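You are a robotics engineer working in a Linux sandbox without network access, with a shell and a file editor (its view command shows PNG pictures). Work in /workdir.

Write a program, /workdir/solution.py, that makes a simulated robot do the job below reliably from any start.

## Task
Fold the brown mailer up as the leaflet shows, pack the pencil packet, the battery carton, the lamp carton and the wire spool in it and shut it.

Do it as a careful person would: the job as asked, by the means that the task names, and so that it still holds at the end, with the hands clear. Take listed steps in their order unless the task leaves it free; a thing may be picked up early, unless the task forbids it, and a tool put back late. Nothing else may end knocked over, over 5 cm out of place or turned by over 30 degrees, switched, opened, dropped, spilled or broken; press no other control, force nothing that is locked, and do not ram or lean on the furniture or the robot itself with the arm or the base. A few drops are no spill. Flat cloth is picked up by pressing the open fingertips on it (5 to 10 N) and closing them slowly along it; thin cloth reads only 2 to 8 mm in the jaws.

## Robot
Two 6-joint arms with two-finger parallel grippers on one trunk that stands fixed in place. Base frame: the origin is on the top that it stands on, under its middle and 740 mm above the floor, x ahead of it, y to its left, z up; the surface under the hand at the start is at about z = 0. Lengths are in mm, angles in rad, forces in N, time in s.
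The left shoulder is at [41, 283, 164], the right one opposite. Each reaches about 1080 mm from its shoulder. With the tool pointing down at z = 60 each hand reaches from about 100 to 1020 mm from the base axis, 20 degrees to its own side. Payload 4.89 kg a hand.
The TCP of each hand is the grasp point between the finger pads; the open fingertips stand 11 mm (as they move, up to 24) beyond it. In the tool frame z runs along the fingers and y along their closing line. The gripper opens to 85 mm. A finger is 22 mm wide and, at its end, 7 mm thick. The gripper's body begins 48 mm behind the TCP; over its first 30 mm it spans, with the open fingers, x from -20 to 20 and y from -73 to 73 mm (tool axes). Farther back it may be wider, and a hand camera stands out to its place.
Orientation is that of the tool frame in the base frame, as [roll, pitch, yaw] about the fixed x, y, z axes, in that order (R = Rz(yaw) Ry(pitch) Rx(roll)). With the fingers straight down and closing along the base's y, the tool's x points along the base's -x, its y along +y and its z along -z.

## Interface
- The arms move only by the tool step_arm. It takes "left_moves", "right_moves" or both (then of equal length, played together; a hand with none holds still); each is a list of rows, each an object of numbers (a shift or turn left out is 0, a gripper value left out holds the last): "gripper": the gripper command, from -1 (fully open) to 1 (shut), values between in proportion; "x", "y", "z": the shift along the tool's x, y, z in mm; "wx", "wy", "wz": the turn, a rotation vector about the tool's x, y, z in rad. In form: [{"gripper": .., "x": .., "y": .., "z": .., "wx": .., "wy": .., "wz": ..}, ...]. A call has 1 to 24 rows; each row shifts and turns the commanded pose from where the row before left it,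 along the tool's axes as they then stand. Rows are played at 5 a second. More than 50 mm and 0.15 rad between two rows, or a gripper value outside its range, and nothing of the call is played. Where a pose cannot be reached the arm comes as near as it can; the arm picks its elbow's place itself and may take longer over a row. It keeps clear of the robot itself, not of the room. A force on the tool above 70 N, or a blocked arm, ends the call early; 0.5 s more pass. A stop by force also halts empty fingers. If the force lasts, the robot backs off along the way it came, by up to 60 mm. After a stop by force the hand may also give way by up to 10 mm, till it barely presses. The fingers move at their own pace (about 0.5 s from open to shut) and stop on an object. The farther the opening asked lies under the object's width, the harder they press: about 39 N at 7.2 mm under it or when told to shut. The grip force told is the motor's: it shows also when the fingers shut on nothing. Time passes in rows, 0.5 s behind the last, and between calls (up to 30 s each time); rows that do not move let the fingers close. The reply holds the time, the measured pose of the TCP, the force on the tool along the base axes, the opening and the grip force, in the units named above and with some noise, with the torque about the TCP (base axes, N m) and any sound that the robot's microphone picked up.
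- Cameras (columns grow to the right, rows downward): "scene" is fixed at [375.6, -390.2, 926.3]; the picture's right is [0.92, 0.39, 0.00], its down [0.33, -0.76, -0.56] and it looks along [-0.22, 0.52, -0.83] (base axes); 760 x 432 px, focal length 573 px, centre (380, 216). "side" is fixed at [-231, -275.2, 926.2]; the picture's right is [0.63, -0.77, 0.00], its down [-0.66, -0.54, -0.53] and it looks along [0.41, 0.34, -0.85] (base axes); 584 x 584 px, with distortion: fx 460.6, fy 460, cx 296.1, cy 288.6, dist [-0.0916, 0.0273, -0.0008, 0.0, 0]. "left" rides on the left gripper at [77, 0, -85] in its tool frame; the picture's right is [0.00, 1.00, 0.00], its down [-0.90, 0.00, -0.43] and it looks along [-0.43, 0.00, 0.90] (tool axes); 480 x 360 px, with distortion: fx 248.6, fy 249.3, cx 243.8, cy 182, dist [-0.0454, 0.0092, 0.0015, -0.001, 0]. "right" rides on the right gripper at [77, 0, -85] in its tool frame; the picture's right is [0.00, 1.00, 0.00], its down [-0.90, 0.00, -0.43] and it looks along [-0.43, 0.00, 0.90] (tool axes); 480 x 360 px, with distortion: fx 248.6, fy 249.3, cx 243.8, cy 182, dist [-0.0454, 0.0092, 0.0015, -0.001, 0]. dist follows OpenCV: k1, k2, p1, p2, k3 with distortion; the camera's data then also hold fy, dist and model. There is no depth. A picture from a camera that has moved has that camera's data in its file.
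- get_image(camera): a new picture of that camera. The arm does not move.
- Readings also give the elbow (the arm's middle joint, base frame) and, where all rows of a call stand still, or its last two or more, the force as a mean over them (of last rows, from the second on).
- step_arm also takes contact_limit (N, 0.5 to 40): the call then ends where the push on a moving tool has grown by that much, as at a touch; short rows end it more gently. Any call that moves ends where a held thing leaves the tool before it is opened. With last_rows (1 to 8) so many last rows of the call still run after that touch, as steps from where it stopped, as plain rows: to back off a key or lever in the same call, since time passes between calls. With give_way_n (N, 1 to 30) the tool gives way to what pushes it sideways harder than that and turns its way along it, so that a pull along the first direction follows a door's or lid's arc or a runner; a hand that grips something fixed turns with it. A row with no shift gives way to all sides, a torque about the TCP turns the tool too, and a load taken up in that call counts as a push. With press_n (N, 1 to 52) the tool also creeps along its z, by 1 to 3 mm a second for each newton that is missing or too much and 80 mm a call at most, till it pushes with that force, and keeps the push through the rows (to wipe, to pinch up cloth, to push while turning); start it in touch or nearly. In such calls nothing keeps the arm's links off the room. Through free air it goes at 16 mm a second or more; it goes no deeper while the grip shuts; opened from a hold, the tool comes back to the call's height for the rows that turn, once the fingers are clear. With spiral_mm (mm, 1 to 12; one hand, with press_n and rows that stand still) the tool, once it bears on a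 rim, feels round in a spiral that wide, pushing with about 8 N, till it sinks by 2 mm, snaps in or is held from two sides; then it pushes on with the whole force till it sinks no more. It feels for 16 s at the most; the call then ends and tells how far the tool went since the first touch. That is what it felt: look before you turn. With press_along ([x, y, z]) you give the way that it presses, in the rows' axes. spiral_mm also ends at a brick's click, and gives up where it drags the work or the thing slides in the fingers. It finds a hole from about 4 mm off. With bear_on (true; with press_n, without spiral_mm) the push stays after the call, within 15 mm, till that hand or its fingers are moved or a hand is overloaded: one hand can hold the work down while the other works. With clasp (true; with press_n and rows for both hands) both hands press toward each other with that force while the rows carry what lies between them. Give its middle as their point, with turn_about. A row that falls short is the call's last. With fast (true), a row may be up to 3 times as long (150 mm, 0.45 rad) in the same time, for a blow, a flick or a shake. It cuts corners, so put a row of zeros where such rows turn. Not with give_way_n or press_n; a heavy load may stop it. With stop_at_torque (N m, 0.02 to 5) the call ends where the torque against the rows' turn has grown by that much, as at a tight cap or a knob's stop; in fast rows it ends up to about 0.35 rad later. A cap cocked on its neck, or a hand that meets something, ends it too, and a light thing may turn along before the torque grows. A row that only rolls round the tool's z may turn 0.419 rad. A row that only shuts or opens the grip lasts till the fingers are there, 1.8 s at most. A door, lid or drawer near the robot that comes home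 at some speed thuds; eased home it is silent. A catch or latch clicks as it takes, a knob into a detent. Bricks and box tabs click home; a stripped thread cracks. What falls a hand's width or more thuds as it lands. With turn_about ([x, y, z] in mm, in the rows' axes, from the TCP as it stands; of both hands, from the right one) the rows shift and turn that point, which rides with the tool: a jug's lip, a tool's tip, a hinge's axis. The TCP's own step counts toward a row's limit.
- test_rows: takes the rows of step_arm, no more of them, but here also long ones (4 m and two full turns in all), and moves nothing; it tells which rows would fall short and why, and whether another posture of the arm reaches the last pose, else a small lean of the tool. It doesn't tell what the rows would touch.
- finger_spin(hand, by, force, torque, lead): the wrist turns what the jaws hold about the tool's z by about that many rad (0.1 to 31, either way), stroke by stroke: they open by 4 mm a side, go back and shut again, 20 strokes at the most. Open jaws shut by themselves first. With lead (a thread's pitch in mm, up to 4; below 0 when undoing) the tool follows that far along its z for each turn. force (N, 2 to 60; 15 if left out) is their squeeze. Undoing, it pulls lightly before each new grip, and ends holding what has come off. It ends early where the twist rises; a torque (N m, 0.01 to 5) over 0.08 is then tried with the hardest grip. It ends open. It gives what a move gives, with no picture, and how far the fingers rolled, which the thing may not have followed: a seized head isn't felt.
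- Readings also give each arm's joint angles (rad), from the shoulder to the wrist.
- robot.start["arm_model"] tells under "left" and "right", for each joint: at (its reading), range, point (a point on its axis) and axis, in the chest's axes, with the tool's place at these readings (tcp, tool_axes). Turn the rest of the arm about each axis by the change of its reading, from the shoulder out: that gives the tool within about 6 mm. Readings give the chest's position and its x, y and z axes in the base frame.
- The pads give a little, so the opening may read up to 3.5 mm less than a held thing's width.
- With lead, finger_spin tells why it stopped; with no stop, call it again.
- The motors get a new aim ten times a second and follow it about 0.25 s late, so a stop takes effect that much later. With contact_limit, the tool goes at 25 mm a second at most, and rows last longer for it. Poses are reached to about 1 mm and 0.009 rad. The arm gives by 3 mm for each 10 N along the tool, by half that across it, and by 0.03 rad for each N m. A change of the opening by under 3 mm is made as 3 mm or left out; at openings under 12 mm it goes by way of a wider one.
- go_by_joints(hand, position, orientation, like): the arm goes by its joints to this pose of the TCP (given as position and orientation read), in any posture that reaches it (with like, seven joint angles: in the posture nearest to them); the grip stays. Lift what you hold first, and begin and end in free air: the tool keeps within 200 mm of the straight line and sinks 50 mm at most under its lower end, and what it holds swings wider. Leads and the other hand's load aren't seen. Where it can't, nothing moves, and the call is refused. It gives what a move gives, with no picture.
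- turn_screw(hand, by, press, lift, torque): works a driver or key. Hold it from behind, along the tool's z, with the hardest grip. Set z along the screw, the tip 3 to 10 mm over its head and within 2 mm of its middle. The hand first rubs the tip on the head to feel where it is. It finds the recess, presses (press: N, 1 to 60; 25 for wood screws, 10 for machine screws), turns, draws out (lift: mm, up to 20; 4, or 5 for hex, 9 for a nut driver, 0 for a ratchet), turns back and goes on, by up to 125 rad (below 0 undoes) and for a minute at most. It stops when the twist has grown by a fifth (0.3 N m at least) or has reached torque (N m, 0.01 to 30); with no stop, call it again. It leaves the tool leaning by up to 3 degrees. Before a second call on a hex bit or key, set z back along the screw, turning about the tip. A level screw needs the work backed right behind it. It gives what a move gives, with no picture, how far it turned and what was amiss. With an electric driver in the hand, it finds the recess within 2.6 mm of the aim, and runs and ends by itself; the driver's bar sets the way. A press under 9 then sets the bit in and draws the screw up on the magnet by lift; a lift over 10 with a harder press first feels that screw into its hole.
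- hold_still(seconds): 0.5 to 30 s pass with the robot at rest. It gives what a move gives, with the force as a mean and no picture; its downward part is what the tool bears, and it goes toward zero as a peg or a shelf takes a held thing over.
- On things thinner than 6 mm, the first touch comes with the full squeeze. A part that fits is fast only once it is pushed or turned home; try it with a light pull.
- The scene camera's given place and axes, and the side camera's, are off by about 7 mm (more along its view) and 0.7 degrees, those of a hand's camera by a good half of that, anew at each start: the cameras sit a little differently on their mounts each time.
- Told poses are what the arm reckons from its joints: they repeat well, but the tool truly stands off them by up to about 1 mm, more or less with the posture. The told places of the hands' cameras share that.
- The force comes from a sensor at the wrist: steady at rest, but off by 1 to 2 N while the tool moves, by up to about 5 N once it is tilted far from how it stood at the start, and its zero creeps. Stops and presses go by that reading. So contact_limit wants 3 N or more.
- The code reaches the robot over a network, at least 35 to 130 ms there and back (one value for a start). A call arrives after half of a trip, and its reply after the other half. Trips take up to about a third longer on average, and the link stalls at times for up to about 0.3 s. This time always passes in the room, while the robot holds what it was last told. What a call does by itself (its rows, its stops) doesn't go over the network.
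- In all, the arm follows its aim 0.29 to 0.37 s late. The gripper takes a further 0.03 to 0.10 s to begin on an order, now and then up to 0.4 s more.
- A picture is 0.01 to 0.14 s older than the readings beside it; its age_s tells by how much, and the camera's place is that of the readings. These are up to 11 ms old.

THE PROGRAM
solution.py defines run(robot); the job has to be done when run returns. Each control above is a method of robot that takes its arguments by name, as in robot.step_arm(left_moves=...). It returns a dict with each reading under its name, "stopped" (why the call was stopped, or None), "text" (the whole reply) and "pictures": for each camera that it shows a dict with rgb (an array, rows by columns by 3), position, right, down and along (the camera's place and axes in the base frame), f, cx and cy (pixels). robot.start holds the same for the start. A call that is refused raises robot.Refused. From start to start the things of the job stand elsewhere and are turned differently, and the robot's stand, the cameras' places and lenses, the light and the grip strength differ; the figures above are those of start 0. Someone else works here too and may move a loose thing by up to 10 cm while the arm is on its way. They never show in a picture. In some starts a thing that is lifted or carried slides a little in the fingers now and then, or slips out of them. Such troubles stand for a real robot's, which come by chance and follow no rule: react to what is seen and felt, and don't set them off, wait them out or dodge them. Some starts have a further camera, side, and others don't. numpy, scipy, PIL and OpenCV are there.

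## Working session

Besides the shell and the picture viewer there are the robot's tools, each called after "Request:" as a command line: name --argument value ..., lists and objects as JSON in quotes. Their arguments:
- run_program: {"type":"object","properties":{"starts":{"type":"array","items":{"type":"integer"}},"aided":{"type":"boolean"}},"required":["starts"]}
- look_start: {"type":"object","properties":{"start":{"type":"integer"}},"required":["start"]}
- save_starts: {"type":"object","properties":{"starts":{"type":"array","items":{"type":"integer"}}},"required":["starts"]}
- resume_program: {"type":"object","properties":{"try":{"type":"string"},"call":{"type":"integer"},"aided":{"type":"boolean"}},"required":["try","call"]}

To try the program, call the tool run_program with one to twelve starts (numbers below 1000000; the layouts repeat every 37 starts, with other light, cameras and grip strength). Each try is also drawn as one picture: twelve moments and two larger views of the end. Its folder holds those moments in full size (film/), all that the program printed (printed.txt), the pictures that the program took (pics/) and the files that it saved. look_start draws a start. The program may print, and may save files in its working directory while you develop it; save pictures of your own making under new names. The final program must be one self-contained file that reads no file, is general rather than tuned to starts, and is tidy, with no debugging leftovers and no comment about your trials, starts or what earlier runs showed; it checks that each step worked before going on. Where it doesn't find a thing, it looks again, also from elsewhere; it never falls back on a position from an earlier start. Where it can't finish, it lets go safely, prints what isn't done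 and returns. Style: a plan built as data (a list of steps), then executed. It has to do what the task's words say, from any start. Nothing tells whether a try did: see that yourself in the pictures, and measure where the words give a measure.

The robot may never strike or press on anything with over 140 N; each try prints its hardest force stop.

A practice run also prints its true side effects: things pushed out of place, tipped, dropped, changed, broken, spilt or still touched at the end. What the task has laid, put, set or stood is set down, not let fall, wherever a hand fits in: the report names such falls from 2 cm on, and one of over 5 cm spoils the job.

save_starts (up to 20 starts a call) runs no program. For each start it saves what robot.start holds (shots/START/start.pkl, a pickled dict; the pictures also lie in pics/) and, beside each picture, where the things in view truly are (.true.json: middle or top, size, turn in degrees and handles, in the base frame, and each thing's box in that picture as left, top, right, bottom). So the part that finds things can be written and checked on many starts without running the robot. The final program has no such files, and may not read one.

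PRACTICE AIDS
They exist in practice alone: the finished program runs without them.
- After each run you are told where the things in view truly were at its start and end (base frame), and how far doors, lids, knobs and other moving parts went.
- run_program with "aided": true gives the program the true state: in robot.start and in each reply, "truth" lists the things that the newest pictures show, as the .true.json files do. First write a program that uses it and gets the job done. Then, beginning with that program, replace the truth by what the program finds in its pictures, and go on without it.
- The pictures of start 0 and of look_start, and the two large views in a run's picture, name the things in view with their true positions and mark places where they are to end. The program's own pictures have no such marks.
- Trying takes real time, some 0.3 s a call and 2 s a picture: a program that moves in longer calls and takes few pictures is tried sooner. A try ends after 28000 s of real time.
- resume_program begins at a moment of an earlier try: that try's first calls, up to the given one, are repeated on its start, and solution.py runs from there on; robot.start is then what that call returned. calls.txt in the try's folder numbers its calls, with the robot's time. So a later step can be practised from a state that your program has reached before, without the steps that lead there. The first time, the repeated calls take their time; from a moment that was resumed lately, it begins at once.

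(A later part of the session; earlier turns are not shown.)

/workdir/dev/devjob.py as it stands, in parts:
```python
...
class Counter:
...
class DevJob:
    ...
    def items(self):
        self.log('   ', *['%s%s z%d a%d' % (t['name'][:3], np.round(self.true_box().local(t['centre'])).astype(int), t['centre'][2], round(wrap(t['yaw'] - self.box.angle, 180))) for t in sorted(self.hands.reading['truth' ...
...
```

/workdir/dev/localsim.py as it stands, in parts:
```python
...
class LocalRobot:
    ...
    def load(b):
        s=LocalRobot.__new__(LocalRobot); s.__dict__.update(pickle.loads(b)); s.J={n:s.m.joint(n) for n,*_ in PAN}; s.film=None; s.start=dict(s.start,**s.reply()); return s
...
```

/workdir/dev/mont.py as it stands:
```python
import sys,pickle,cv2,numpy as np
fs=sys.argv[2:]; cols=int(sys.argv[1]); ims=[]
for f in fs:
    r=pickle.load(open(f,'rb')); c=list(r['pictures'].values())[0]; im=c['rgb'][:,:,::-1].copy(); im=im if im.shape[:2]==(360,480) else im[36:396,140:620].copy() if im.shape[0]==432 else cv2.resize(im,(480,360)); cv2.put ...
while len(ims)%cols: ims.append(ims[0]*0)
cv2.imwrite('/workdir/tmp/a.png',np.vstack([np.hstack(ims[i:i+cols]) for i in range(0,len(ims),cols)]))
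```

```bash
cd /workdir; sed -n 1,60p dev/localsim.py; ls runs/084_start13; ls shots; cat shots/*/pics/*side*.true.json 2>/dev/null | head -50
```

```text
import numpy as np, mujoco, pickle, cv2, json, glob
from scipy.spatial.transform import Rotation as Rot
from scipy.spatial import ConvexHull
from kin import Arm, rv
H=('left','right')
def mir(P): return [(u,-v) for u,v in P]
def rect(u0,u1,v0,v1): return [(u0,v0),(u1,v0),(u1,v1),(u0,v1)]
FE=[(-62,94.5),(-62,146),(-64,148),(-103,148),(-116,124),(-117.5,94.5)]
BE=[(63,95),(63,146),(65,148.5),(105,148.5),(118.5,125),(120,95)]
WG=[(125.5,87),(128,98),(141,115),(158,129),(175,139.5),(211,139.5),(230,87)]
# name,parent,hinge point,axis,polygon,length
PAN=[('front wall','base',(-59,0),(0,1),rect(-119.5,-59,-93,93),186),
     ('back wall','base',(59.3,0),(0,-1),rect(59.3,122.4,-93.5,93.5),187),
     ('lid','back wall',(122.4,0),(0,-1),rect(122.4,237,-87,87),172),
     ('tuck flap','lid',(237,0),(0,-1),[(237,-80),(270,-80),(284,-74),(291,-58),(291,58),(284,74),(270,80),(237,80)],160)]
for n,s in (('left',1),('right',-1)):
    f=(lambda P:P) if s>0 else mir
    PAN+=[(n+' front ear','front wall',(-90,s*94.5),(s,0),f(FE),56),(n+' back ear','back wall',(91,s*95),(s,0),f(BE),56),
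      (n+' lid wing','lid',(178,s*87),(s,0),f(WG),105),(n+' outer wall','base',(0,s*98.2),(s,0),f(rect(-60,60,98.2,161)),118),
      (n+' wall top',n+' outer wall',(0,s*161),(s,0),f(rect(-56,56,161,168.5)),112),
      (n+' inner wall',n+' wall top',(0,s*168.5),(s,0),f([(-56,168.5),(56,168.5),(54,228.5),(-54,228.5)]),112)]
ITEMS={'pencil packet':((94,32,17),(215,-165),-87,.03),'battery carton':((53,30,19),(153,-153),-95,.045),'lamp carton':((60,36,18),(90,-175),-84,.015),'wire spool':((40,40,19),(25,-157),-90,.02)}
def S(a): return ' '.join('%.6g'%x for x in np.ravel(a))
def M(a): return S(np.array(a,float)/1000)
def xml(x,y,psi,kf):
    assets=[]
    def geom(n,poly,o):
        V=[(u-o[0],v-o[1],z) for u,v in poly for z in (-1.5,1.5)]
        area=ConvexHull(np.array(poly)).volume
        P=np.array(poly)
        if len(poly)==4 and abs(np.ptp(P[:,0])*np.ptp(P[:,1])-area)<1:
            c=P.mean(0)-o; g=f'type="box" pos="{M([c[0],c[1],0])}" size="{M([np.ptp(P[:,0])/2,np.ptp(P[:,1])/2,1.5])}"'
        else:
            assets.append(f'<mesh name="{n}" vertex="{M(V)}"/>'); g=f'type="mesh" mesh="{n}"'
        return f'<geom name="{n}" {g} mass="{area*0.46e-6}" rgba=".75 .58 .36 1" contype="1" conaffinity="7"/>'
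    def kids(p,o):
        t=''
        for n,par,h,a,poly,L in PAN:
            if par==p:
                k=0.38*L/1000*kf
                t+=f'<body name="{n}" pos="{M([h[0]-o[0],h[1]-o[1],0])}"><joint name="{n}" axis="{a[0]} {a[1]} 0" stiffness="{k}" damping="{k*0.03}" frictionloss="{k*0.175}" solreffriction="0.004 1" solimpfriction="0.999 0.9999 0.001" armature="2e-5" range="-100 170" solreflimit="0.004 1" solimplimit="0.99 0.999 0.001"/>'+geom(n,poly,np.array(h))+kids(n,h)+'</body>'
        return t
    q=Rot.from_rotvec([0,0,np.radians(psi)]).as_quat()[[3,0,1,2]]
    card=f'<body name="base" pos="{M([x,y,1.5])}" quat="{S(q)}"><freejoint/>'+geom('base',rect(-59,59.3,-98.2,98.2),np.zeros(2))+kids('base',(0,0))+'</body>'
    g='';eq='';act=''
    assets.append('<mesh name="palm" vertex="%s"/>'%M([(sx*15,sy*yy,z) for sx in(1,-1) for sy in(1,-1) for yy,z in((36,-98),(42,-80),(26,-50),(10,-47))]))
    for i,h in enumerate(H):
        c=f'contype="{8<<i}" conaffinity="1" priority="1" friction="0.7" rgba="{.25+.2*i} .25 {.45-.2*i} 1" mass="0.02"'
        fing=''
        for s,sn in((1,'a'),(-1,'b')):
            fing+=f'<body name="{h}{sn}" gravcomp="1"><joint name="{h}{sn}" type="slide" axis="0 {s} 0" range="0 0.0426" armature="0.3" damping="60"/>'
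            for gn,sz in(('pad',(11,3.75,18.75)),('brk',(8,3,17)),('fol',(14,14,6))): fing+=f'<geom name="{h} {gn}{sn}" type="box" size="{M(sz)}" {c}/>'
            fing+='</body>'
            for gn,sz in(('lnk',(19,6,33)),('cpl',(12,6.5,28))): fing+=f'<geom name="{h} {gn}{sn}" type="box" size="{M(sz)}" {c}/>'
        g+=f'''<body name="{h}m" mocap="true" pos="0 0 {1+i}"/><body name="{h}f" pos="0 0 {1+i}" gravcomp="1"><freejoint/><inertial pos="0 0 0" mass="20" diaginertia="1 1 1"/>
<body name="{h}g" gravcomp="1"><joint name="{h}x" type="slide" axis="1 0 0" stiffness="6700" damping="150" armature="0.5"/><joint name="{h}y" type="slide" axis="0 1 0" stiffness="6700" damping="150" armature="0.5"/><joint name="{h}z" type="slide" axis="0 0 1" stiffness="3300" damping="110" armature="0.5"/>
<geom name="{h} body" type="cylinder" size="0.038 0.03" pos="0 0 -0.125" {c}/><geom name="{h} wrist" type="cylinder" size="0.04 0.07" pos="0 0 -0.22" {c}/><geom name="{h} palm" type="mesh" mesh="palm" {c}/>
<geom name="{h} rear" type="box" size="0.0125 0.018 0.021" pos="-0.0425 0 -0.101" {c}/><geom name="{h} cam" type="box" size="0.014 0.018 0.013" pos="0.081 0 -0.096" euler="0 -25 0" {c}/><geom name="{h} stalk" type="box" size="0.02 0.005 0.005" pos="0.053 0 -0.109" euler="0 -25 0" {c}/>{fing}</body></body>'''
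        eq+=f'<weld body1="{h}m" body2="{h}f" solref="0.01 1" solimp="0.99 0.999 0.001"/><joint joint1="{h}a" joint2="{h}b" solref="0.004 1"/>'
        act+=f'<position name="{h}" joint="{h}a" kp="21600" forcerange="-78 78"/>'
004_l_cal.pkl
006_l_cal.pkl
008_l_cal.pkl
013_r_cal.pkl
015_r_cal.pkl
017_r_cal.pkl
024_r_survey.pkl
067_l_plate.pkl
081_r_back.pkl
112_r_front.pkl
129_r_rears.pkl
137_l_rears.pkl
149_l_ears.pkl
156_r_ears.pkl
209_l_right.pkl
216_l_carried.pkl
224_l_flat.pkl
273_l_tray.pkl
281_l_ready.pkl
284_l_item.pkl
286_l_item.pkl
292_l_held.pkl
297_l_laid.pkl
299_l_item.pkl
301_l_item.pkl
307_l_held.pkl
312_l_laid.pkl
320_l_item.pkl
322_l_item.pkl
328_l_held.pkl
333_l_laid.pkl
335_l_item.pkl
337_l_item.pkl
343_l_held.pkl
348_l_laid.pkl
351_l_packed.pkl
367_l_wing.pkl
381_l_wings.pkl
415_l_shut.pkl
back.state
calls.txt
carry.state
ears.state
film
film.png
flap.state
front.state
left.state
lid.state
log.txt
packed.state
pics
printed.txt
ready.state
rears.state
right.state
shove.state
shut.state
slide.state
solution.py
start.state
wings.state
0
1
10
11
12
13
14
15
16
17
18
19
2
3
4
5
6
7
8
9
{"time_s": 0.0, "things": [{"name": "brown mailer", "centre": [96.0, 219.0, 2.0], "size": [196.0, 118.0, 3.0], "yaw": -126.0, "tilt": 0, "foot_top_z": [0.0, 3.0], "box": [198, 253, 255, 334]}, {"name": "pencil packet", "centre": [222.0, -148.0, 13.0], "size": [94.0, 32.0, 17.0], "yaw": -87.0, "tilt": 0, "foot_top_z": [4.0, 21.0], "box": [359, 323, 404, 360]}, {"name": "brown mailer inside", "top": [99.0, 216.0, 3.0], "size": [152.0, 91.0], "yaw": -126.0}, {"name": "battery carton", "centre": [160.0, -137.0, 14.0], "size": [53.0, 30.0, 19.0], "yaw": -95.0, "tilt": 0, "foot_top_z": [4.0, 23.0], "box": [347, 344, 376, 372]}, {"name": "lamp carton", "centre": [97.0, -159.0, 13.0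], "size": [60.0, 36.0, 18.0], "yaw": -84.0, "tilt": 0, "foot_top_z": [4.0, 22.0], "box": [336, 371, 370, 402]}, {"name": "wire spool", "centre": [32.0, -142.0, 14.0], "size": [40.0, 40.0, 19.0], "yaw": -90.0, "tilt": 0, "foot_top_z": [4.0, 23.0], "box": [317, 394, 337, 415]}, {"name": "mailer leaflet", "centre": [535.0, 141.0, 133.0], "size": [420.0, 193.0, 265.0], "yaw": -93.0, "tilt": 0, "foot_top_z": [0.0, 265.0], "box": [274, 77, 464, 264]}, {"name": "brown mailer left lid wing", "centre": [307.0, 202.0, 2.0], "handles": [[330.0, 214.0, 2.0]], "moves": "turns", "axis": [0.81, -0.59, 0.0], "pivot": [291.0, 185.0, 2.0], "now": 0.0, "shut_open": [90.0, 0.0], "box": [265, 228, 306, 251]}, {"name": "grey work board", "centre": [555.0, 155.0, 700.0], "size": [660.0, 280.0, 39.0], "yaw": -90.0, "tilt": 0, "foot_top_z": [680.0, 719.0]}, {"name": "brown mailer tuck flap", "centre": [311.0, 63.0, 2.0], "handles": [[327.0, 52.0, 2.0]], "moves": "turns", "axis": [-0.59, -0.81, 0.0], "pivot": [288.0, 80.0, 2.0], "now": -0.0, "shut_open": [90.0, 0.0], "box": [309, 240, 348, 298]}, {"name": "spindle cap", "centre": [475.0, -131.0, 700.0], "size": [16.0, 16.0, 15.0], "yaw": 90.0, "tilt": 0, "foot_top_z": [692.0, 707.0]}, {"name": "locking disc", "centre": [475.0, -73.0, 696.0], "size": [34.0, 34.0, 8.0], "yaw": -90.0, "tilt": 0, "foot_top_z": [692.0, 700.0]}, {"name": "brown mailer left back ear", "centre": [240.0, 264.0, 2.0], "handles": [[248.0, 284.0, 2.0]], "moves": "turns", "axis": [0.81, -0.59, 0.0], "pivot": [226.0, 242.0, 2.0], "now": 0.0, "shut_open": [90.0, 0.0], "box": [236, 234, 262, 254]}, {"name": "orange t-shirt", "centre": [359.0, -441.0, 39.0], "corners": [[235.0, -452.0, 7.0], [329.0, -556.0, 7.0], [445.0, -390.0, 63.0], [361.0, -344.0, 35.0]], "top_z": 106.0, "own_corners":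 [[419.0, -417.0, 5.0], [368.0, -464.0, 5.0], [251.0, -431.0, 5.0], [334.0, -402.0, 5.0]], "lies_open": 0.17, "neck": [343.0, -419.0, 80.0], "box": [491, 353, 582, 428]}, {"name": "brown mailer lid", "centre": [242.0, 113.0, 2.0], "moves": "turns", "axis": [-0.59, -0.81, 0.0], "pivot": [195< truncated 35044 characters >, 35.0], "size": [310.0, 240.0, 70.0], "yaw": 0.0, "tilt": 0, "foot_top_z": [0.0, 70.0], "box": [381, 120, 507, 259]}, {"name": "grey work board", "centre": [555.0, 155.0, 700.0], "size": [660.0, 280.0, 39.0], "yaw": -90.0, "tilt": 0, "foot_top_z": [680.0, 719.0], "box": [-7, -18, 376, 85]}, {"name": "tower base", "centre": [555.0, 155.0, 708.0], "size": [124.0, 124.0, 32.0], "yaw": -90.0, "tilt": 0, "foot_top_z": [692.0, 724.0], "box": [29, -14, 89, -3]}, {"name": "small generator", "centre": [475.0, 43.0, 723.0], "size": [24.0, 24.0, 62.0], "yaw": 90.0, "tilt": 0, "foot_top_z": [692.0, 755.0], "box": [159, -17, 182, -6]}, {"name": "brown mailer left lid wing", "centre": [259.0, 151.0, 2.0], "handles": [[283.0, 161.0, 2.0]], "moves": "turns", "axis": [0.78, -0.62, 0.0], "pivot": [243.0, 134.0, 2.0], "now": 0.0, "shut_open": [90.0, 0.0], "box": [208, 261, 236, 299]}, {"name": "rotor hub", "centre": [475.0, -15.0, 701.0], "size": [36.0, 36.0, 17.0], "yaw": -90.0, "tilt": 0, "foot_top_z": [692.0, 709.0], "box": [208, -18, 235, -11]}, {"name": "brown mailer tuck flap", "centre": [257.0, 12.0, 2.0], "handles": [[272.0, -1.0, 2.0]], "moves": "turns", "axis": [-0.62, -0.78, 0.0], "pivot": [235.0, 29.0, 2.0], "now": -0.0, "shut_open": [90.0, 0.0], "box": [239, 244, 303, 288]}]}{"time_s": 0.0, "things": [{"name": "brown mailer", "centre": [92.0, 197.0, 2.0], "size": [196.0, 118.0, 3.0], "yaw": -116.0, "tilt": 0, "foot_top_z": [0.0, 3.0], "box": [150, 285, 242, 371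]}, {"name": "pencil packet", "centre": [227.0, -154.0, 13.0], "size": [94.0, 32.0, 17.0], "yaw": -87.0, "tilt": 0, "foot_top_z": [4.0, 21.0], "box": [327, 274, 367, 289]}, {"name": "brown mailer inside", "top": [95.0, 195.0, 3.0], "size": [152.0, 91.0], "yaw": -116.0}, {"name": "battery carton", "centre": [165.0, -142.0, 14.0], "size": [53.0, 30.0, 19.0], "yaw": -95.0, "tilt": 0, "foot_top_z": [4.0, 23.0], "box": [327, 298, 353, 316]}, {"name": "lamp carton", "centre": [102.0, -164.0, 13.0], "size": [60.0, 36.0, 18.0], "yaw": -84.0, "tilt": 0, "foot_top_z": [4.0, 22.0], "box": [334, 325, 362, 342]}, {"name": "wire spool", "centre": [37.0, -146.0, 14.0], "size": [40.0, 40.0, 19.0], "yaw": -90.0, "tilt": 0, "foot_top_z": [4.0, 23.0], "box": [330, 352, 348, 371]}, {"name": "mailer leaflet", "centre": [536.0, 100.0, 133.0], "size": [420.0, 193.0, 265.0], "yaw": -81.0, "tilt": 0, "foot_top_z": [0.0, 265.0], "box": [141, 68, 343, 199]}, {"name": "orange t-shirt", "centre": [359.0, -441.0, 39.0], "corners": [[235.0, -452.0, 7.0], [329.0, -556.0, 7.0], [445.0, -390.0, 63.0], [361.0, -344.0, 35.0]], "top_z": 106.0, "own_corners": [[419.0, -417.0, 5.0], [368.0, -464.0, 5.0], [251.0, -430.0, 5.0], [334.0, -402.0, 5.0]], "lies_open": 0.17, "neck": [343.0, -419.0, 80.0], "box": [430, 196, 513, 256]}, {"name": "calculator", "centre": [620.0, -475.0, 10.0], "size": [100.0, 145.0, 20.0], "yaw": -102.0, "tilt": 0, "foot_top_z": [0.0, 20.0], "box": [451, 117, 501, 177]}, {"name": "brown mailer tuck flap", "centre": [329.0, 80.0, 2.0], "handles": [[347.0, 72.0, 2.0]], "moves": "turns", "axis": [-0.44, -0.9, 0.0], "pivot": [304.0, 93.0, 2.0], "now": -0.0, "shut_open": [90.0, 0.0], "box": [219, 213, 284, 261]}, {"name": "brown mailer left lid wing", "centre": [302.0, 217.0, 2.0], "handles":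 [[323.0, 232.0, 2.0]], "moves": "turns", "axis": [0.9, -0.44, 0.0], "pivot": [290.0, 197.0, 2.0], "now": 0.0, "shut_open": [90.0, 0.0], "box": [184, 225, 215, 264]}, {"name": "shirt tub", "centre": [340.0, -455.0, 35.0], "size": [310.0, 240.0, 70.0], "yaw": 0.0, "tilt": 0, "foot_top_z": [0.0, 70.0], "box": [421, 175, 530, 306]}, {"name": "brown mailer lid", "centre": [253.0, 118.0, 2.0], "moves": "turns", "axis": [-0.44, -0.9, 0.0], "pivot": [201.0, 143.0, 2.0], "now": -0.0, "shut_open": [90.0, 0.0], "box": [191, 227, 278, 302]}]}{"time_s": 0.0, "things": [{"name": "brown mailer", "centre": [85.0, 191.0, 2.0], "size": [196.0, 118.0, 3.0], "yaw": -104.0, "tilt": 0, "foot_top_z": [0.0, 3.0], "box": [329, 341, 432, 412]}, {"name": "pencil packet", "centre": [226.0, -149.0, 13.0], "size": [94.0, 32.0, 17.0], "yaw": -86.0, "tilt": 0, "foot_top_z": [4.0, 21.0], "box": [219, 283, 251, 312]}, {"name": "brown mailer inside", "top": [89.0, 190.0, 3.0], "size": [152.0, 91.0], "yaw": -104.0}, {"name": "battery carton", "centre": [164.0, -138.0, 14.0], "size": [53.0, 30.0, 19.0], "yaw": -94.0, "tilt": 0, "foot_top_z": [4.0, 23.0], "box": [256, 283, 277, 304]}, {"name": "lamp carton", "centre": [101.0, -161.0, 13.0], "size": [60.0, 36.0, 18.0], "yaw": -83.0, "tilt": 0, "foot_top_z": [4.0, 22.0], "box": [278, 275, 306, 296]}, {"name": "wire spool", "centre": [36.0, -144.0, 14.0], "size": [40.0, 40.0, 19.0], "yaw": -89.0, "tilt": 0, "foot_top_z": [4.0, 23.0], "box": [315, 276, 334, 292]}, {"name": "mailer leaflet", "centre": [541.0, 78.0, 133.0], "size": [420.0, 193.0, 265.0], "yaw": -79.0, "tilt": 0, "foot_top_z": [0.0, 265.0], "box": [-7, 200, 186, 499]}, {"name": "calculator", "centre": [620.0, -475.0, 10.0], "size": [100.0, 145.0, 20.0], "yaw": -102.0, "tilt": 0, "foot_top_z": [0.0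, 20.0], "box": [-8, 256, 67, 279]}, {"name": "orange t-shirt", "centre": [359.0, -441.0, 39.0], "corners": [[235.0, -452.0, 7.0], [329.0, -556.0, 7.0], [445.0, -390.0, 63.0], [361.0, -344.0, 35.0]], "top_z": 106.0, "own_corners": [[419.0, -417.0, 5.0], [368.0, -464.0, 5.0], [251.0, -430.0, 5.0], [334.0, -402.0, 5.0]], "lies_open": 0.17, "neck": [343.0, -419.0, 80.0], "box": [108, 217, 180, 251]}, {"name": "brown mailer tuck flap", "centre": [342.0, 129.0, 2.0], "handles": [[362.0, 124.0, 2.0]], "moves": "turns", "axis": [-0.23, -0.97, 0.0], "pivot": [315.0, 135.0, 2.0], "now": -0.0, "shut_open": [90.0, 0.0], "box": [189, 356, 228, 416]}, {"name": "shirt tub", "centre": [340.0, -455.0, 35.0], "size": [310.0, 240.0, 70.0], "yaw": 0.0, "tilt": 0, "foot_top_z": [0.0, 70.0], "box": [82, 210, 230, 283]}, {"name": "brown mailer left lid wing", "centre": [286.0, 256.0, 2.0], "handles": [[303.0, 275.0, 2.0]], "moves": "turns", "axis": [0.97, -0.23, 0.0], "pivot": [278.0, 234.0, 2.0], "now": 0.0, "shut_open": [90.0, 0.0], "box": [233, 410, 306, 438]}, {"name": "brown mailer lid", "centre": [259.0, 149.0, 2.0], "moves": "turns", "axis": [-0.23, -0.97, 0.0], "pivot": [203.0, 162.0, 2.0], "now": -0.0, "shut_open": [90.0, 0.0], "box": [225, 351, 308, 417]}]}{"time_s": 0.0, "things": [{"name": "brown mailer", "centre": [95.0, 180.0, 2.0], "size": [196.0, 118.0, 3.0], "yaw": -89.0, "tilt": 0, "foot_top_z": [0.0, 3.0], "box": [301, 341, 415, 414]}, {"name": "pencil packet", "centre": [232.0, -182.0, 13.0], "size": [94.0, 32.0, 17.0], "yaw": -86.0, "tilt": 0, "foot_top_z": [4.0, 21.0], "box": [214, 283, 242, 308]}, {"name": "brown mailer inside", "top": [99.0, 180.0, 3.0], "size": [152.0, 91.0], "yaw": -89.0}, {"name": "battery carton", "centre": [169.0, -171.0, 14.0], "size": [53.0, 30.0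, 19.0], "yaw": -94.0, "tilt": 0, "foot_top_z": [4.0, 23.0], "box": [249, 283, 267, 302]}, {"name": "lamp carton", "centre": [107.0, -194.0, 13.0], "size": [60.0, 36.0, 18.0], "yaw": -83.0, "tilt": 0, "foot_top_z": [4.0, 22.0], "box": [271, 277, 297, 295]}, {"name": "wire spool", "centre": [41.0, -177.0, 14.0], "size": [40.0, 40.0, 19.0], "yaw": -89.0, "tilt": 0, "foot_top_z": [4.0, 23.0], "box": [305, 278, 324, 293]}, {"name": "mailer leaflet", "centre": [561.0, 144.0, 133.0], "size": [420.0, 193.0, 265.0], "yaw": -84.0, "tilt": 0, "foot_top_z": [0.0, 265.0], "box": [-7, 214, 140, 522]}, {"name": "orange t-shirt", "centre": [359.0, -441.0, 39.0], "corners": [[235.0, -452.0, 7.0], [329.0, -556.0, 7.0], [445.0, -390.0, 63.0], [361.0, -344.0, 35.0]], "top_z": 106.0, "own_corners": [[419.0, -417.0, 5.0], [368.0, -464.0, 5.0], [251.0, -431.0, 5.0], [334.0, -402.0, 5.0]], "lies_open": 0.17, "neck": [343.0, -419.0, 80.0], "box": [116, 225, 181, 256]}, {"name": "grey work board", "centre": [555.0, 155.0, 700.0], "size": [660.0, 280.0, 39.0], "yaw": -90.0, "tilt": 0, "foot_top_z": [680.0, 719.0]}, {"name": "calculator", "centre": [620.0, -475.0, 10.0], "size": [100.0, 145.0, 20.0], "yaw": -102.0, "tilt": 0, "foot_top_z": [0.0, 20.0], "box": [35, 261, 79, 280]}, {"name": "shirt tub", "centre": [340.0, -455.0, 35.0], "size": [310.0, 240.0, 70.0], "yaw": 0.0, "tilt": 0, "foot_top_z": [0.0, 70.0], "box": [94, 220, 233, 287]}, {"name": "brown mailer tuck flap", "centre": [359.0, 187.0, 2.0], "handles": [[379.0, 187.0, 2.0]], "moves": "turns", "axis": [0.03, -1.0, 0.0], "pivot": [331.0, 186.0, 2.0], "now": -0.0, "shut_open": [90.0, 0.0], "box": [166, 372, 222, 437]}, {"name": "brown mailer right lid wing", "centre": [278.0, 74.0, 2.0], "handles": [[290.0, 52.0, 2.0]], "moves": "turns",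 "axis": [-1.0, -0.03, 0.0], "pivot": [275.0, 98.0, 2.0], "now": 0.0, "shut_open": [90.0, 0.0], "box": [203, 351, 266, 371]}, {"name": "brown mailer lid", "centre": [274.0, 185.0, 2.0], "moves": "turns", "axis": [0.03, -1.0, 0.0], "pivot": [217.0, 183.0, 2.0], "now": -0.0, "shut_open": [90.0, 0.0], "box": [199, 360, 302, 434]}]}{"time_s": 0.0, "things": [{"name": "brown mailer", "centre": [142.0, 238.0, 2.0], "size": [196.0, 118.0, 3.0], "yaw": -119.0, "tilt": 0, "foot_top_z": [0.0, 3.0], "box": [322, 335, 406, 405]}, {"name": "pencil packet", "centre": [210.0, -182.0, 13.0], "size": [94.0, 32.0, 17.0], "yaw": -87.0, "tilt": 0, "foot_top_z": [4.0, 21.0], "box": [214, 261, 245, 288]}, {"name": "brown mailer inside", "top": [146.0, 236.0, 3.0], "size": [152.0, 91.0], "yaw": -119.0}, {"name": "battery carton", "centre": [148.0, -170.0, 14.0], "size": [53.0, 30.0, 19.0], "yaw": -95.0, "tilt": 0, "foot_top_z": [4.0, 23.0], "box": [248, 261, 270, 280]}, {"name": "lamp carton", "centre": [85.0, -191.0, 13.0], "size": [60.0, 36.0, 18.0], "yaw": -84.0, "tilt": 0, "foot_top_z": [4.0, 22.0], "box": [268, 253, 296, 272]}, {"name": "wire spool", "centre": [20.0, -173.0, 14.0], "size": [40.0, 40.0, 19.0], "yaw": -90.0, "tilt": 0, "foot_top_z": [4.0, 23.0], "box": [303, 252, 322, 267]}, {"name": "mailer leaflet", "centre": [589.0, 145.0, 133.0], "size": [420.0, 193.0, 265.0], "yaw": -88.0, "tilt": 0, "foot_top_z": [0.0, 265.0], "box": [-8, 220, 166, 534]}, {"name": "calculator", "centre": [620.0, -475.0, 10.0], "size": [100.0, 145.0, 20.0], "yaw": -102.0, "tilt": 0, "foot_top_z": [0.0, 20.0], "box": [23, 251, 50, 271]}, {"name": "brown mailer left lid wing", "centre": [353.0, 247.0, 2.0], "handles": [[375.0, 261.0, 2.0]], "moves": "turns", "axis": [0.87, -0.49, 0.0], "pivot": [340.0, 227.0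, 2.0], "now": 0.0, "shut_open": [90.0, 0.0], "box": [206, 394, 277, 419]}, {"name": "orange t-shirt", "centre": [359.0, -441.0, 39.0], "corners": [[235.0, -452.0, 7.0], [329.0, -556.0, 7.0], [445.0, -390.0, 63.0], [361.0, -344.0, 35.0]], "top_z": 106.0, "own_corners": [[419.0, -417.0, 5.0], [368.0, -464.0, 5.0], [251.0, -431.0, 5.0], [334.0, -402.0, 5.0]], "lies_open": 0.17, "neck": [343.0, -419.0, 80.0], "box": [93, 209, 162, 244]}, {"name": "brown mailer tuck flap", "centre": [374.0, 109.0, 2.0], "handles": [[391.0, 99.0, 2.0]], "moves": "turns", "axis": [-0.49, -0.87, 0.0], "pivot": [349.0, 123.0, 2.0], "now": -0.0, "shut_open": [90.0, 0.0], "box": [168, 337, 221, 393]}, {"name": "brown mailer left back ear", "centre": [279.0, 300.0, 2.0], "handles": [[286.0, 320.0, 2.0]], "moves": "turns", "axis": [0.87, -0.49, 0.0], "pivot": [268.0, 276.0, 2.0], "now": 0.0, "shut_open": [90.0, 0.0], "box": [280, 399, 320, 425]}, {"name": "brown mailer lid", "centre": [299.0, 151.0, 2.0], "moves": "turns", "axis": [-0.49, -0.87, 0.0], "pivot": [249.0, 178.0, 2.0], "now": -0.0, "shut_open": [90.0, 0.0], "box": [201, 336, 288, 397]}, {"name": "shirt tub", "centre": [340.0, -455.0, 35.0], "size": [310.0, 240.0, 70.0], "yaw": 0.0, "tilt": 0, "foot_top_z": [0.0, 70.0], "box": [62, 199, 214, 276]}, {"name": "brown mailer back wall", "centre": [222.0, 194.0, 2.0], "moves": "turns", "axis": [-0.49, -0.87, 0.0], "pivot": [194.0, 209.0, 2.0], "now": -0.0, "shut_open": [90.0, 0.0], "box": [278, 335, 325, 401]}, {"name": "brown mailer left inner wall", "centre": [239.0, 412.0, 2.0], "handles": [[250.0, 432.0, 2.0]], "moves": "turns", "axis": [0.87, -0.49, 0.0], "pivot": [224.0, 385.0, 2.0], "now": 0.0, "shut_open": [90.0, 0.0], "box": [323, 431, 410, 468]}]}{"time_s": 0.0, "things": [{"name": "brown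 mailer", "centre": [110.0, 180.0, 2.0], "size": [196.0, 118.0, 3.0], "yaw": -78.0, "tilt": 0, "foot_top_z": [0.0, 3.0], "box": [286, 344, 417, 396]}, {"name": "pencil packet", "centre": [215.0, -165.0, 13.0], "size": [94.0, 32.0, 17.0], "yaw": -87.0, "tilt": 0, "foot_top_z": [4.0, 21.0], "box": [214, 304, 243, 324]}, {"name": "brown mailer inside", "top": [113.0, 181.0, 3.0], "size": [152.0, 91.0], "yaw": -78.0}, {"name": "battery carton", "centre": [153.0, -153.0, 14.0], "size": [53.0, 30.0, 19.0], "yaw": -95.0, "tilt": 0, "foot_top_z": [4.0, 23.0], "box": [248, 304, 269, 320]}, {"name": "lamp carton", "centre": [90.0, -175.0, 13.0], "size": [60.0, 36.0, 18.0], "yaw": -84.0, "tilt": 0, "foot_top_z": [4.0, 22.0], "box": [269, 298, 296, 314]}, {"name": "wire spool", "centre": [25.0, -157.0, 14.0], "size": [40.0, 40.0, 19.0], "yaw": -90.0, "tilt": 0, "foot_top_z": [4.0, 23.0], "box": [304, 298, 322, 312]}, {"name": "mailer leaflet", "centre": [554.0, 84.0, 133.0], "size": [420.0, 193.0, 265.0], "yaw": -107.0, "tilt": 0, "foot_top_z": [0.0, 265.0], "box": [-7, 204, 146, 457]}, {"name": "calculator", "centre": [620.0, -475.0, 10.0], "size": [100.0, 145.0, 20.0], "yaw": -102.0, "tilt": 0, "foot_top_z": [0.0, 20.0]}, {"name": "brown mailer tuck flap", "centre": [369.0, 233.0, 2.0], "handles": [[389.0, 237.0, 2.0]], "moves": "turns", "axis": [0.2, -0.98, 0.0], "pivot": [341.0, 227.0, 2.0], "now": -0.0, "shut_open": [90.0, 0.0], "box": [166, 382, 248, 432]}, {"name": "brown mailer right lid wing", "centre": [308.0, 108.0, 2.0], "handles": [[324.0, 88.0, 2.0]], "moves": "turns", "axis": [-0.98, -0.2, 0.0], "pivot": [301.0, 130.0, 2.0], "now": 0.0, "shut_open": [90.0, 0.0], "box": [195, 362, 255, 379]}, {"name": "orange t-shirt", "centre": [359.0, -441.0, 39.0], "corners": [[235.0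, -452.0, 7.0], [329.0, -556.0, 7.0], [445.0, -390.0, 63.0], [361.0, -344.0, 35.0]], "top_z": 106.0, "own_corners": [[419.0, -417.0, 5.0], [368.0, -464.0, 5.0], [251.0, -430.0, 5.0], [334.0, -402.0, 5.0]], "lies_open": 0.17, "neck": [343.0, -419.0, 80.0], "box": [104, 253, 165, 279]}, {"name": "brown mailer lid", "centre": [285.0, 216.0, 2.0], "moves": "turns", "axis": [0.2, -0.98, 0.0], "pivot": [229.0, 204.0, 2.0], "now": -0.0, "shut_open": [90.0, 0.0], "box": [194, 366, 320, 424]}, {"name": "shirt tub", "centre": [340.0, -455.0, 35.0], "size": [310.0, 240.0, 70.0], "yaw": 0.0, "tilt": 0, "foot_top_z": [0.0, 70.0], "box": [93, 254, 219, 308]}, {"name": "brown mailer right back ear", "centre": [221.0, 79.0, 2.0], "handles": [[221.0, 58.0, 2.0]], "moves": "turns", "axis": [-0.98, -0.2, 0.0], "pivot": [218.0, 105.0, 2.0], "now": 0.0, "shut_open": [90.0, 0.0], "box": [249, 349, 285, 364]}]}
```

View /workdir/start0/pics/000_scene.png

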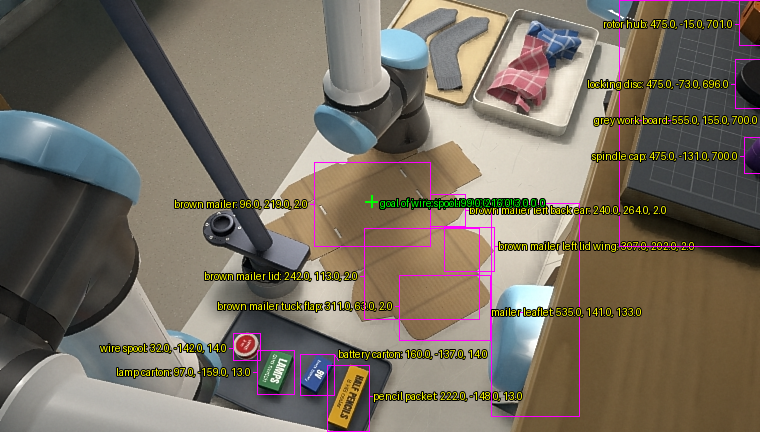

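```bash
cd /workdir; R=runs/084_start13; python3 dev/mont.py 3 $R/004* $R/006* $R/008* $R/013* $R/015* $R/017* $R/024* $R/067* $R/081*; python3 - <<'E'
import pickle
r=pickle.load(open('/workdir/runs/084_start13/004_l_cal.pkl','rb'))
print(r.keys()); c=r['pictures']['left']; print({k:(v if k!='rgb' else v.shape) for k,v in c.items()}); print(r['text'][:600])
import glob,collections
print(collections.Counter(f.split('/')[3] for f in glob.glob('/workdir/runs/*/*_cal.pkl')))
print(collections.Counter(f.split('/')[3] for f in glob.glob('/workdir/runs/*/*_shut.pkl')))
E
```

```text
dict_keys(['stopped', 'text', 'taken', 'truth', 'pictures', 'pose', 'reading', 'guess'])
{'position': array([180.7, 201.2, 391.5]), 'right': array([-2.0e-04,  1.0e+00, -1.6e-03]), 'down': array([9.827e-01, 5.000e-04, 1.850e-01]), 'along': array([ 0.185 , -0.0016, -0.9827]), 'f': 248.6, 'cx': 243.8, 'cy': 182.0, 'fy': 249.3, 'dist': array([-0.0454,  0.0092,  0.0015, -0.001 ,  0.    ]), 'model': 'radial', 'age_s': 0.02, 'rgb': (360, 480, 3)}
taken
Counter({'081_start0': 6, '061_start19': 6, '081_start8': 6, '079_start1': 6, '081_start12': 6, '063_start4': 6, '084_start13': 6, '061_start0': 6, '063_start19': 6, '081_start3': 6, '061_start1': 6, '081_start15': 6, '079_start0': 6, '061_start4': 6, '063_start0': 6, '084_start15': 6, '079_start9': 6, '079_start3': 6, '084_start6': 6, '084_start3': 6})
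Counter({'078_start4': 1, '081_start0': 1, '081_start8': 1, '079_start1': 1, '081_start12': 1, '084_start13': 1, '079_start9': 1, '084_start3': 1, '086_start6': 1})
```

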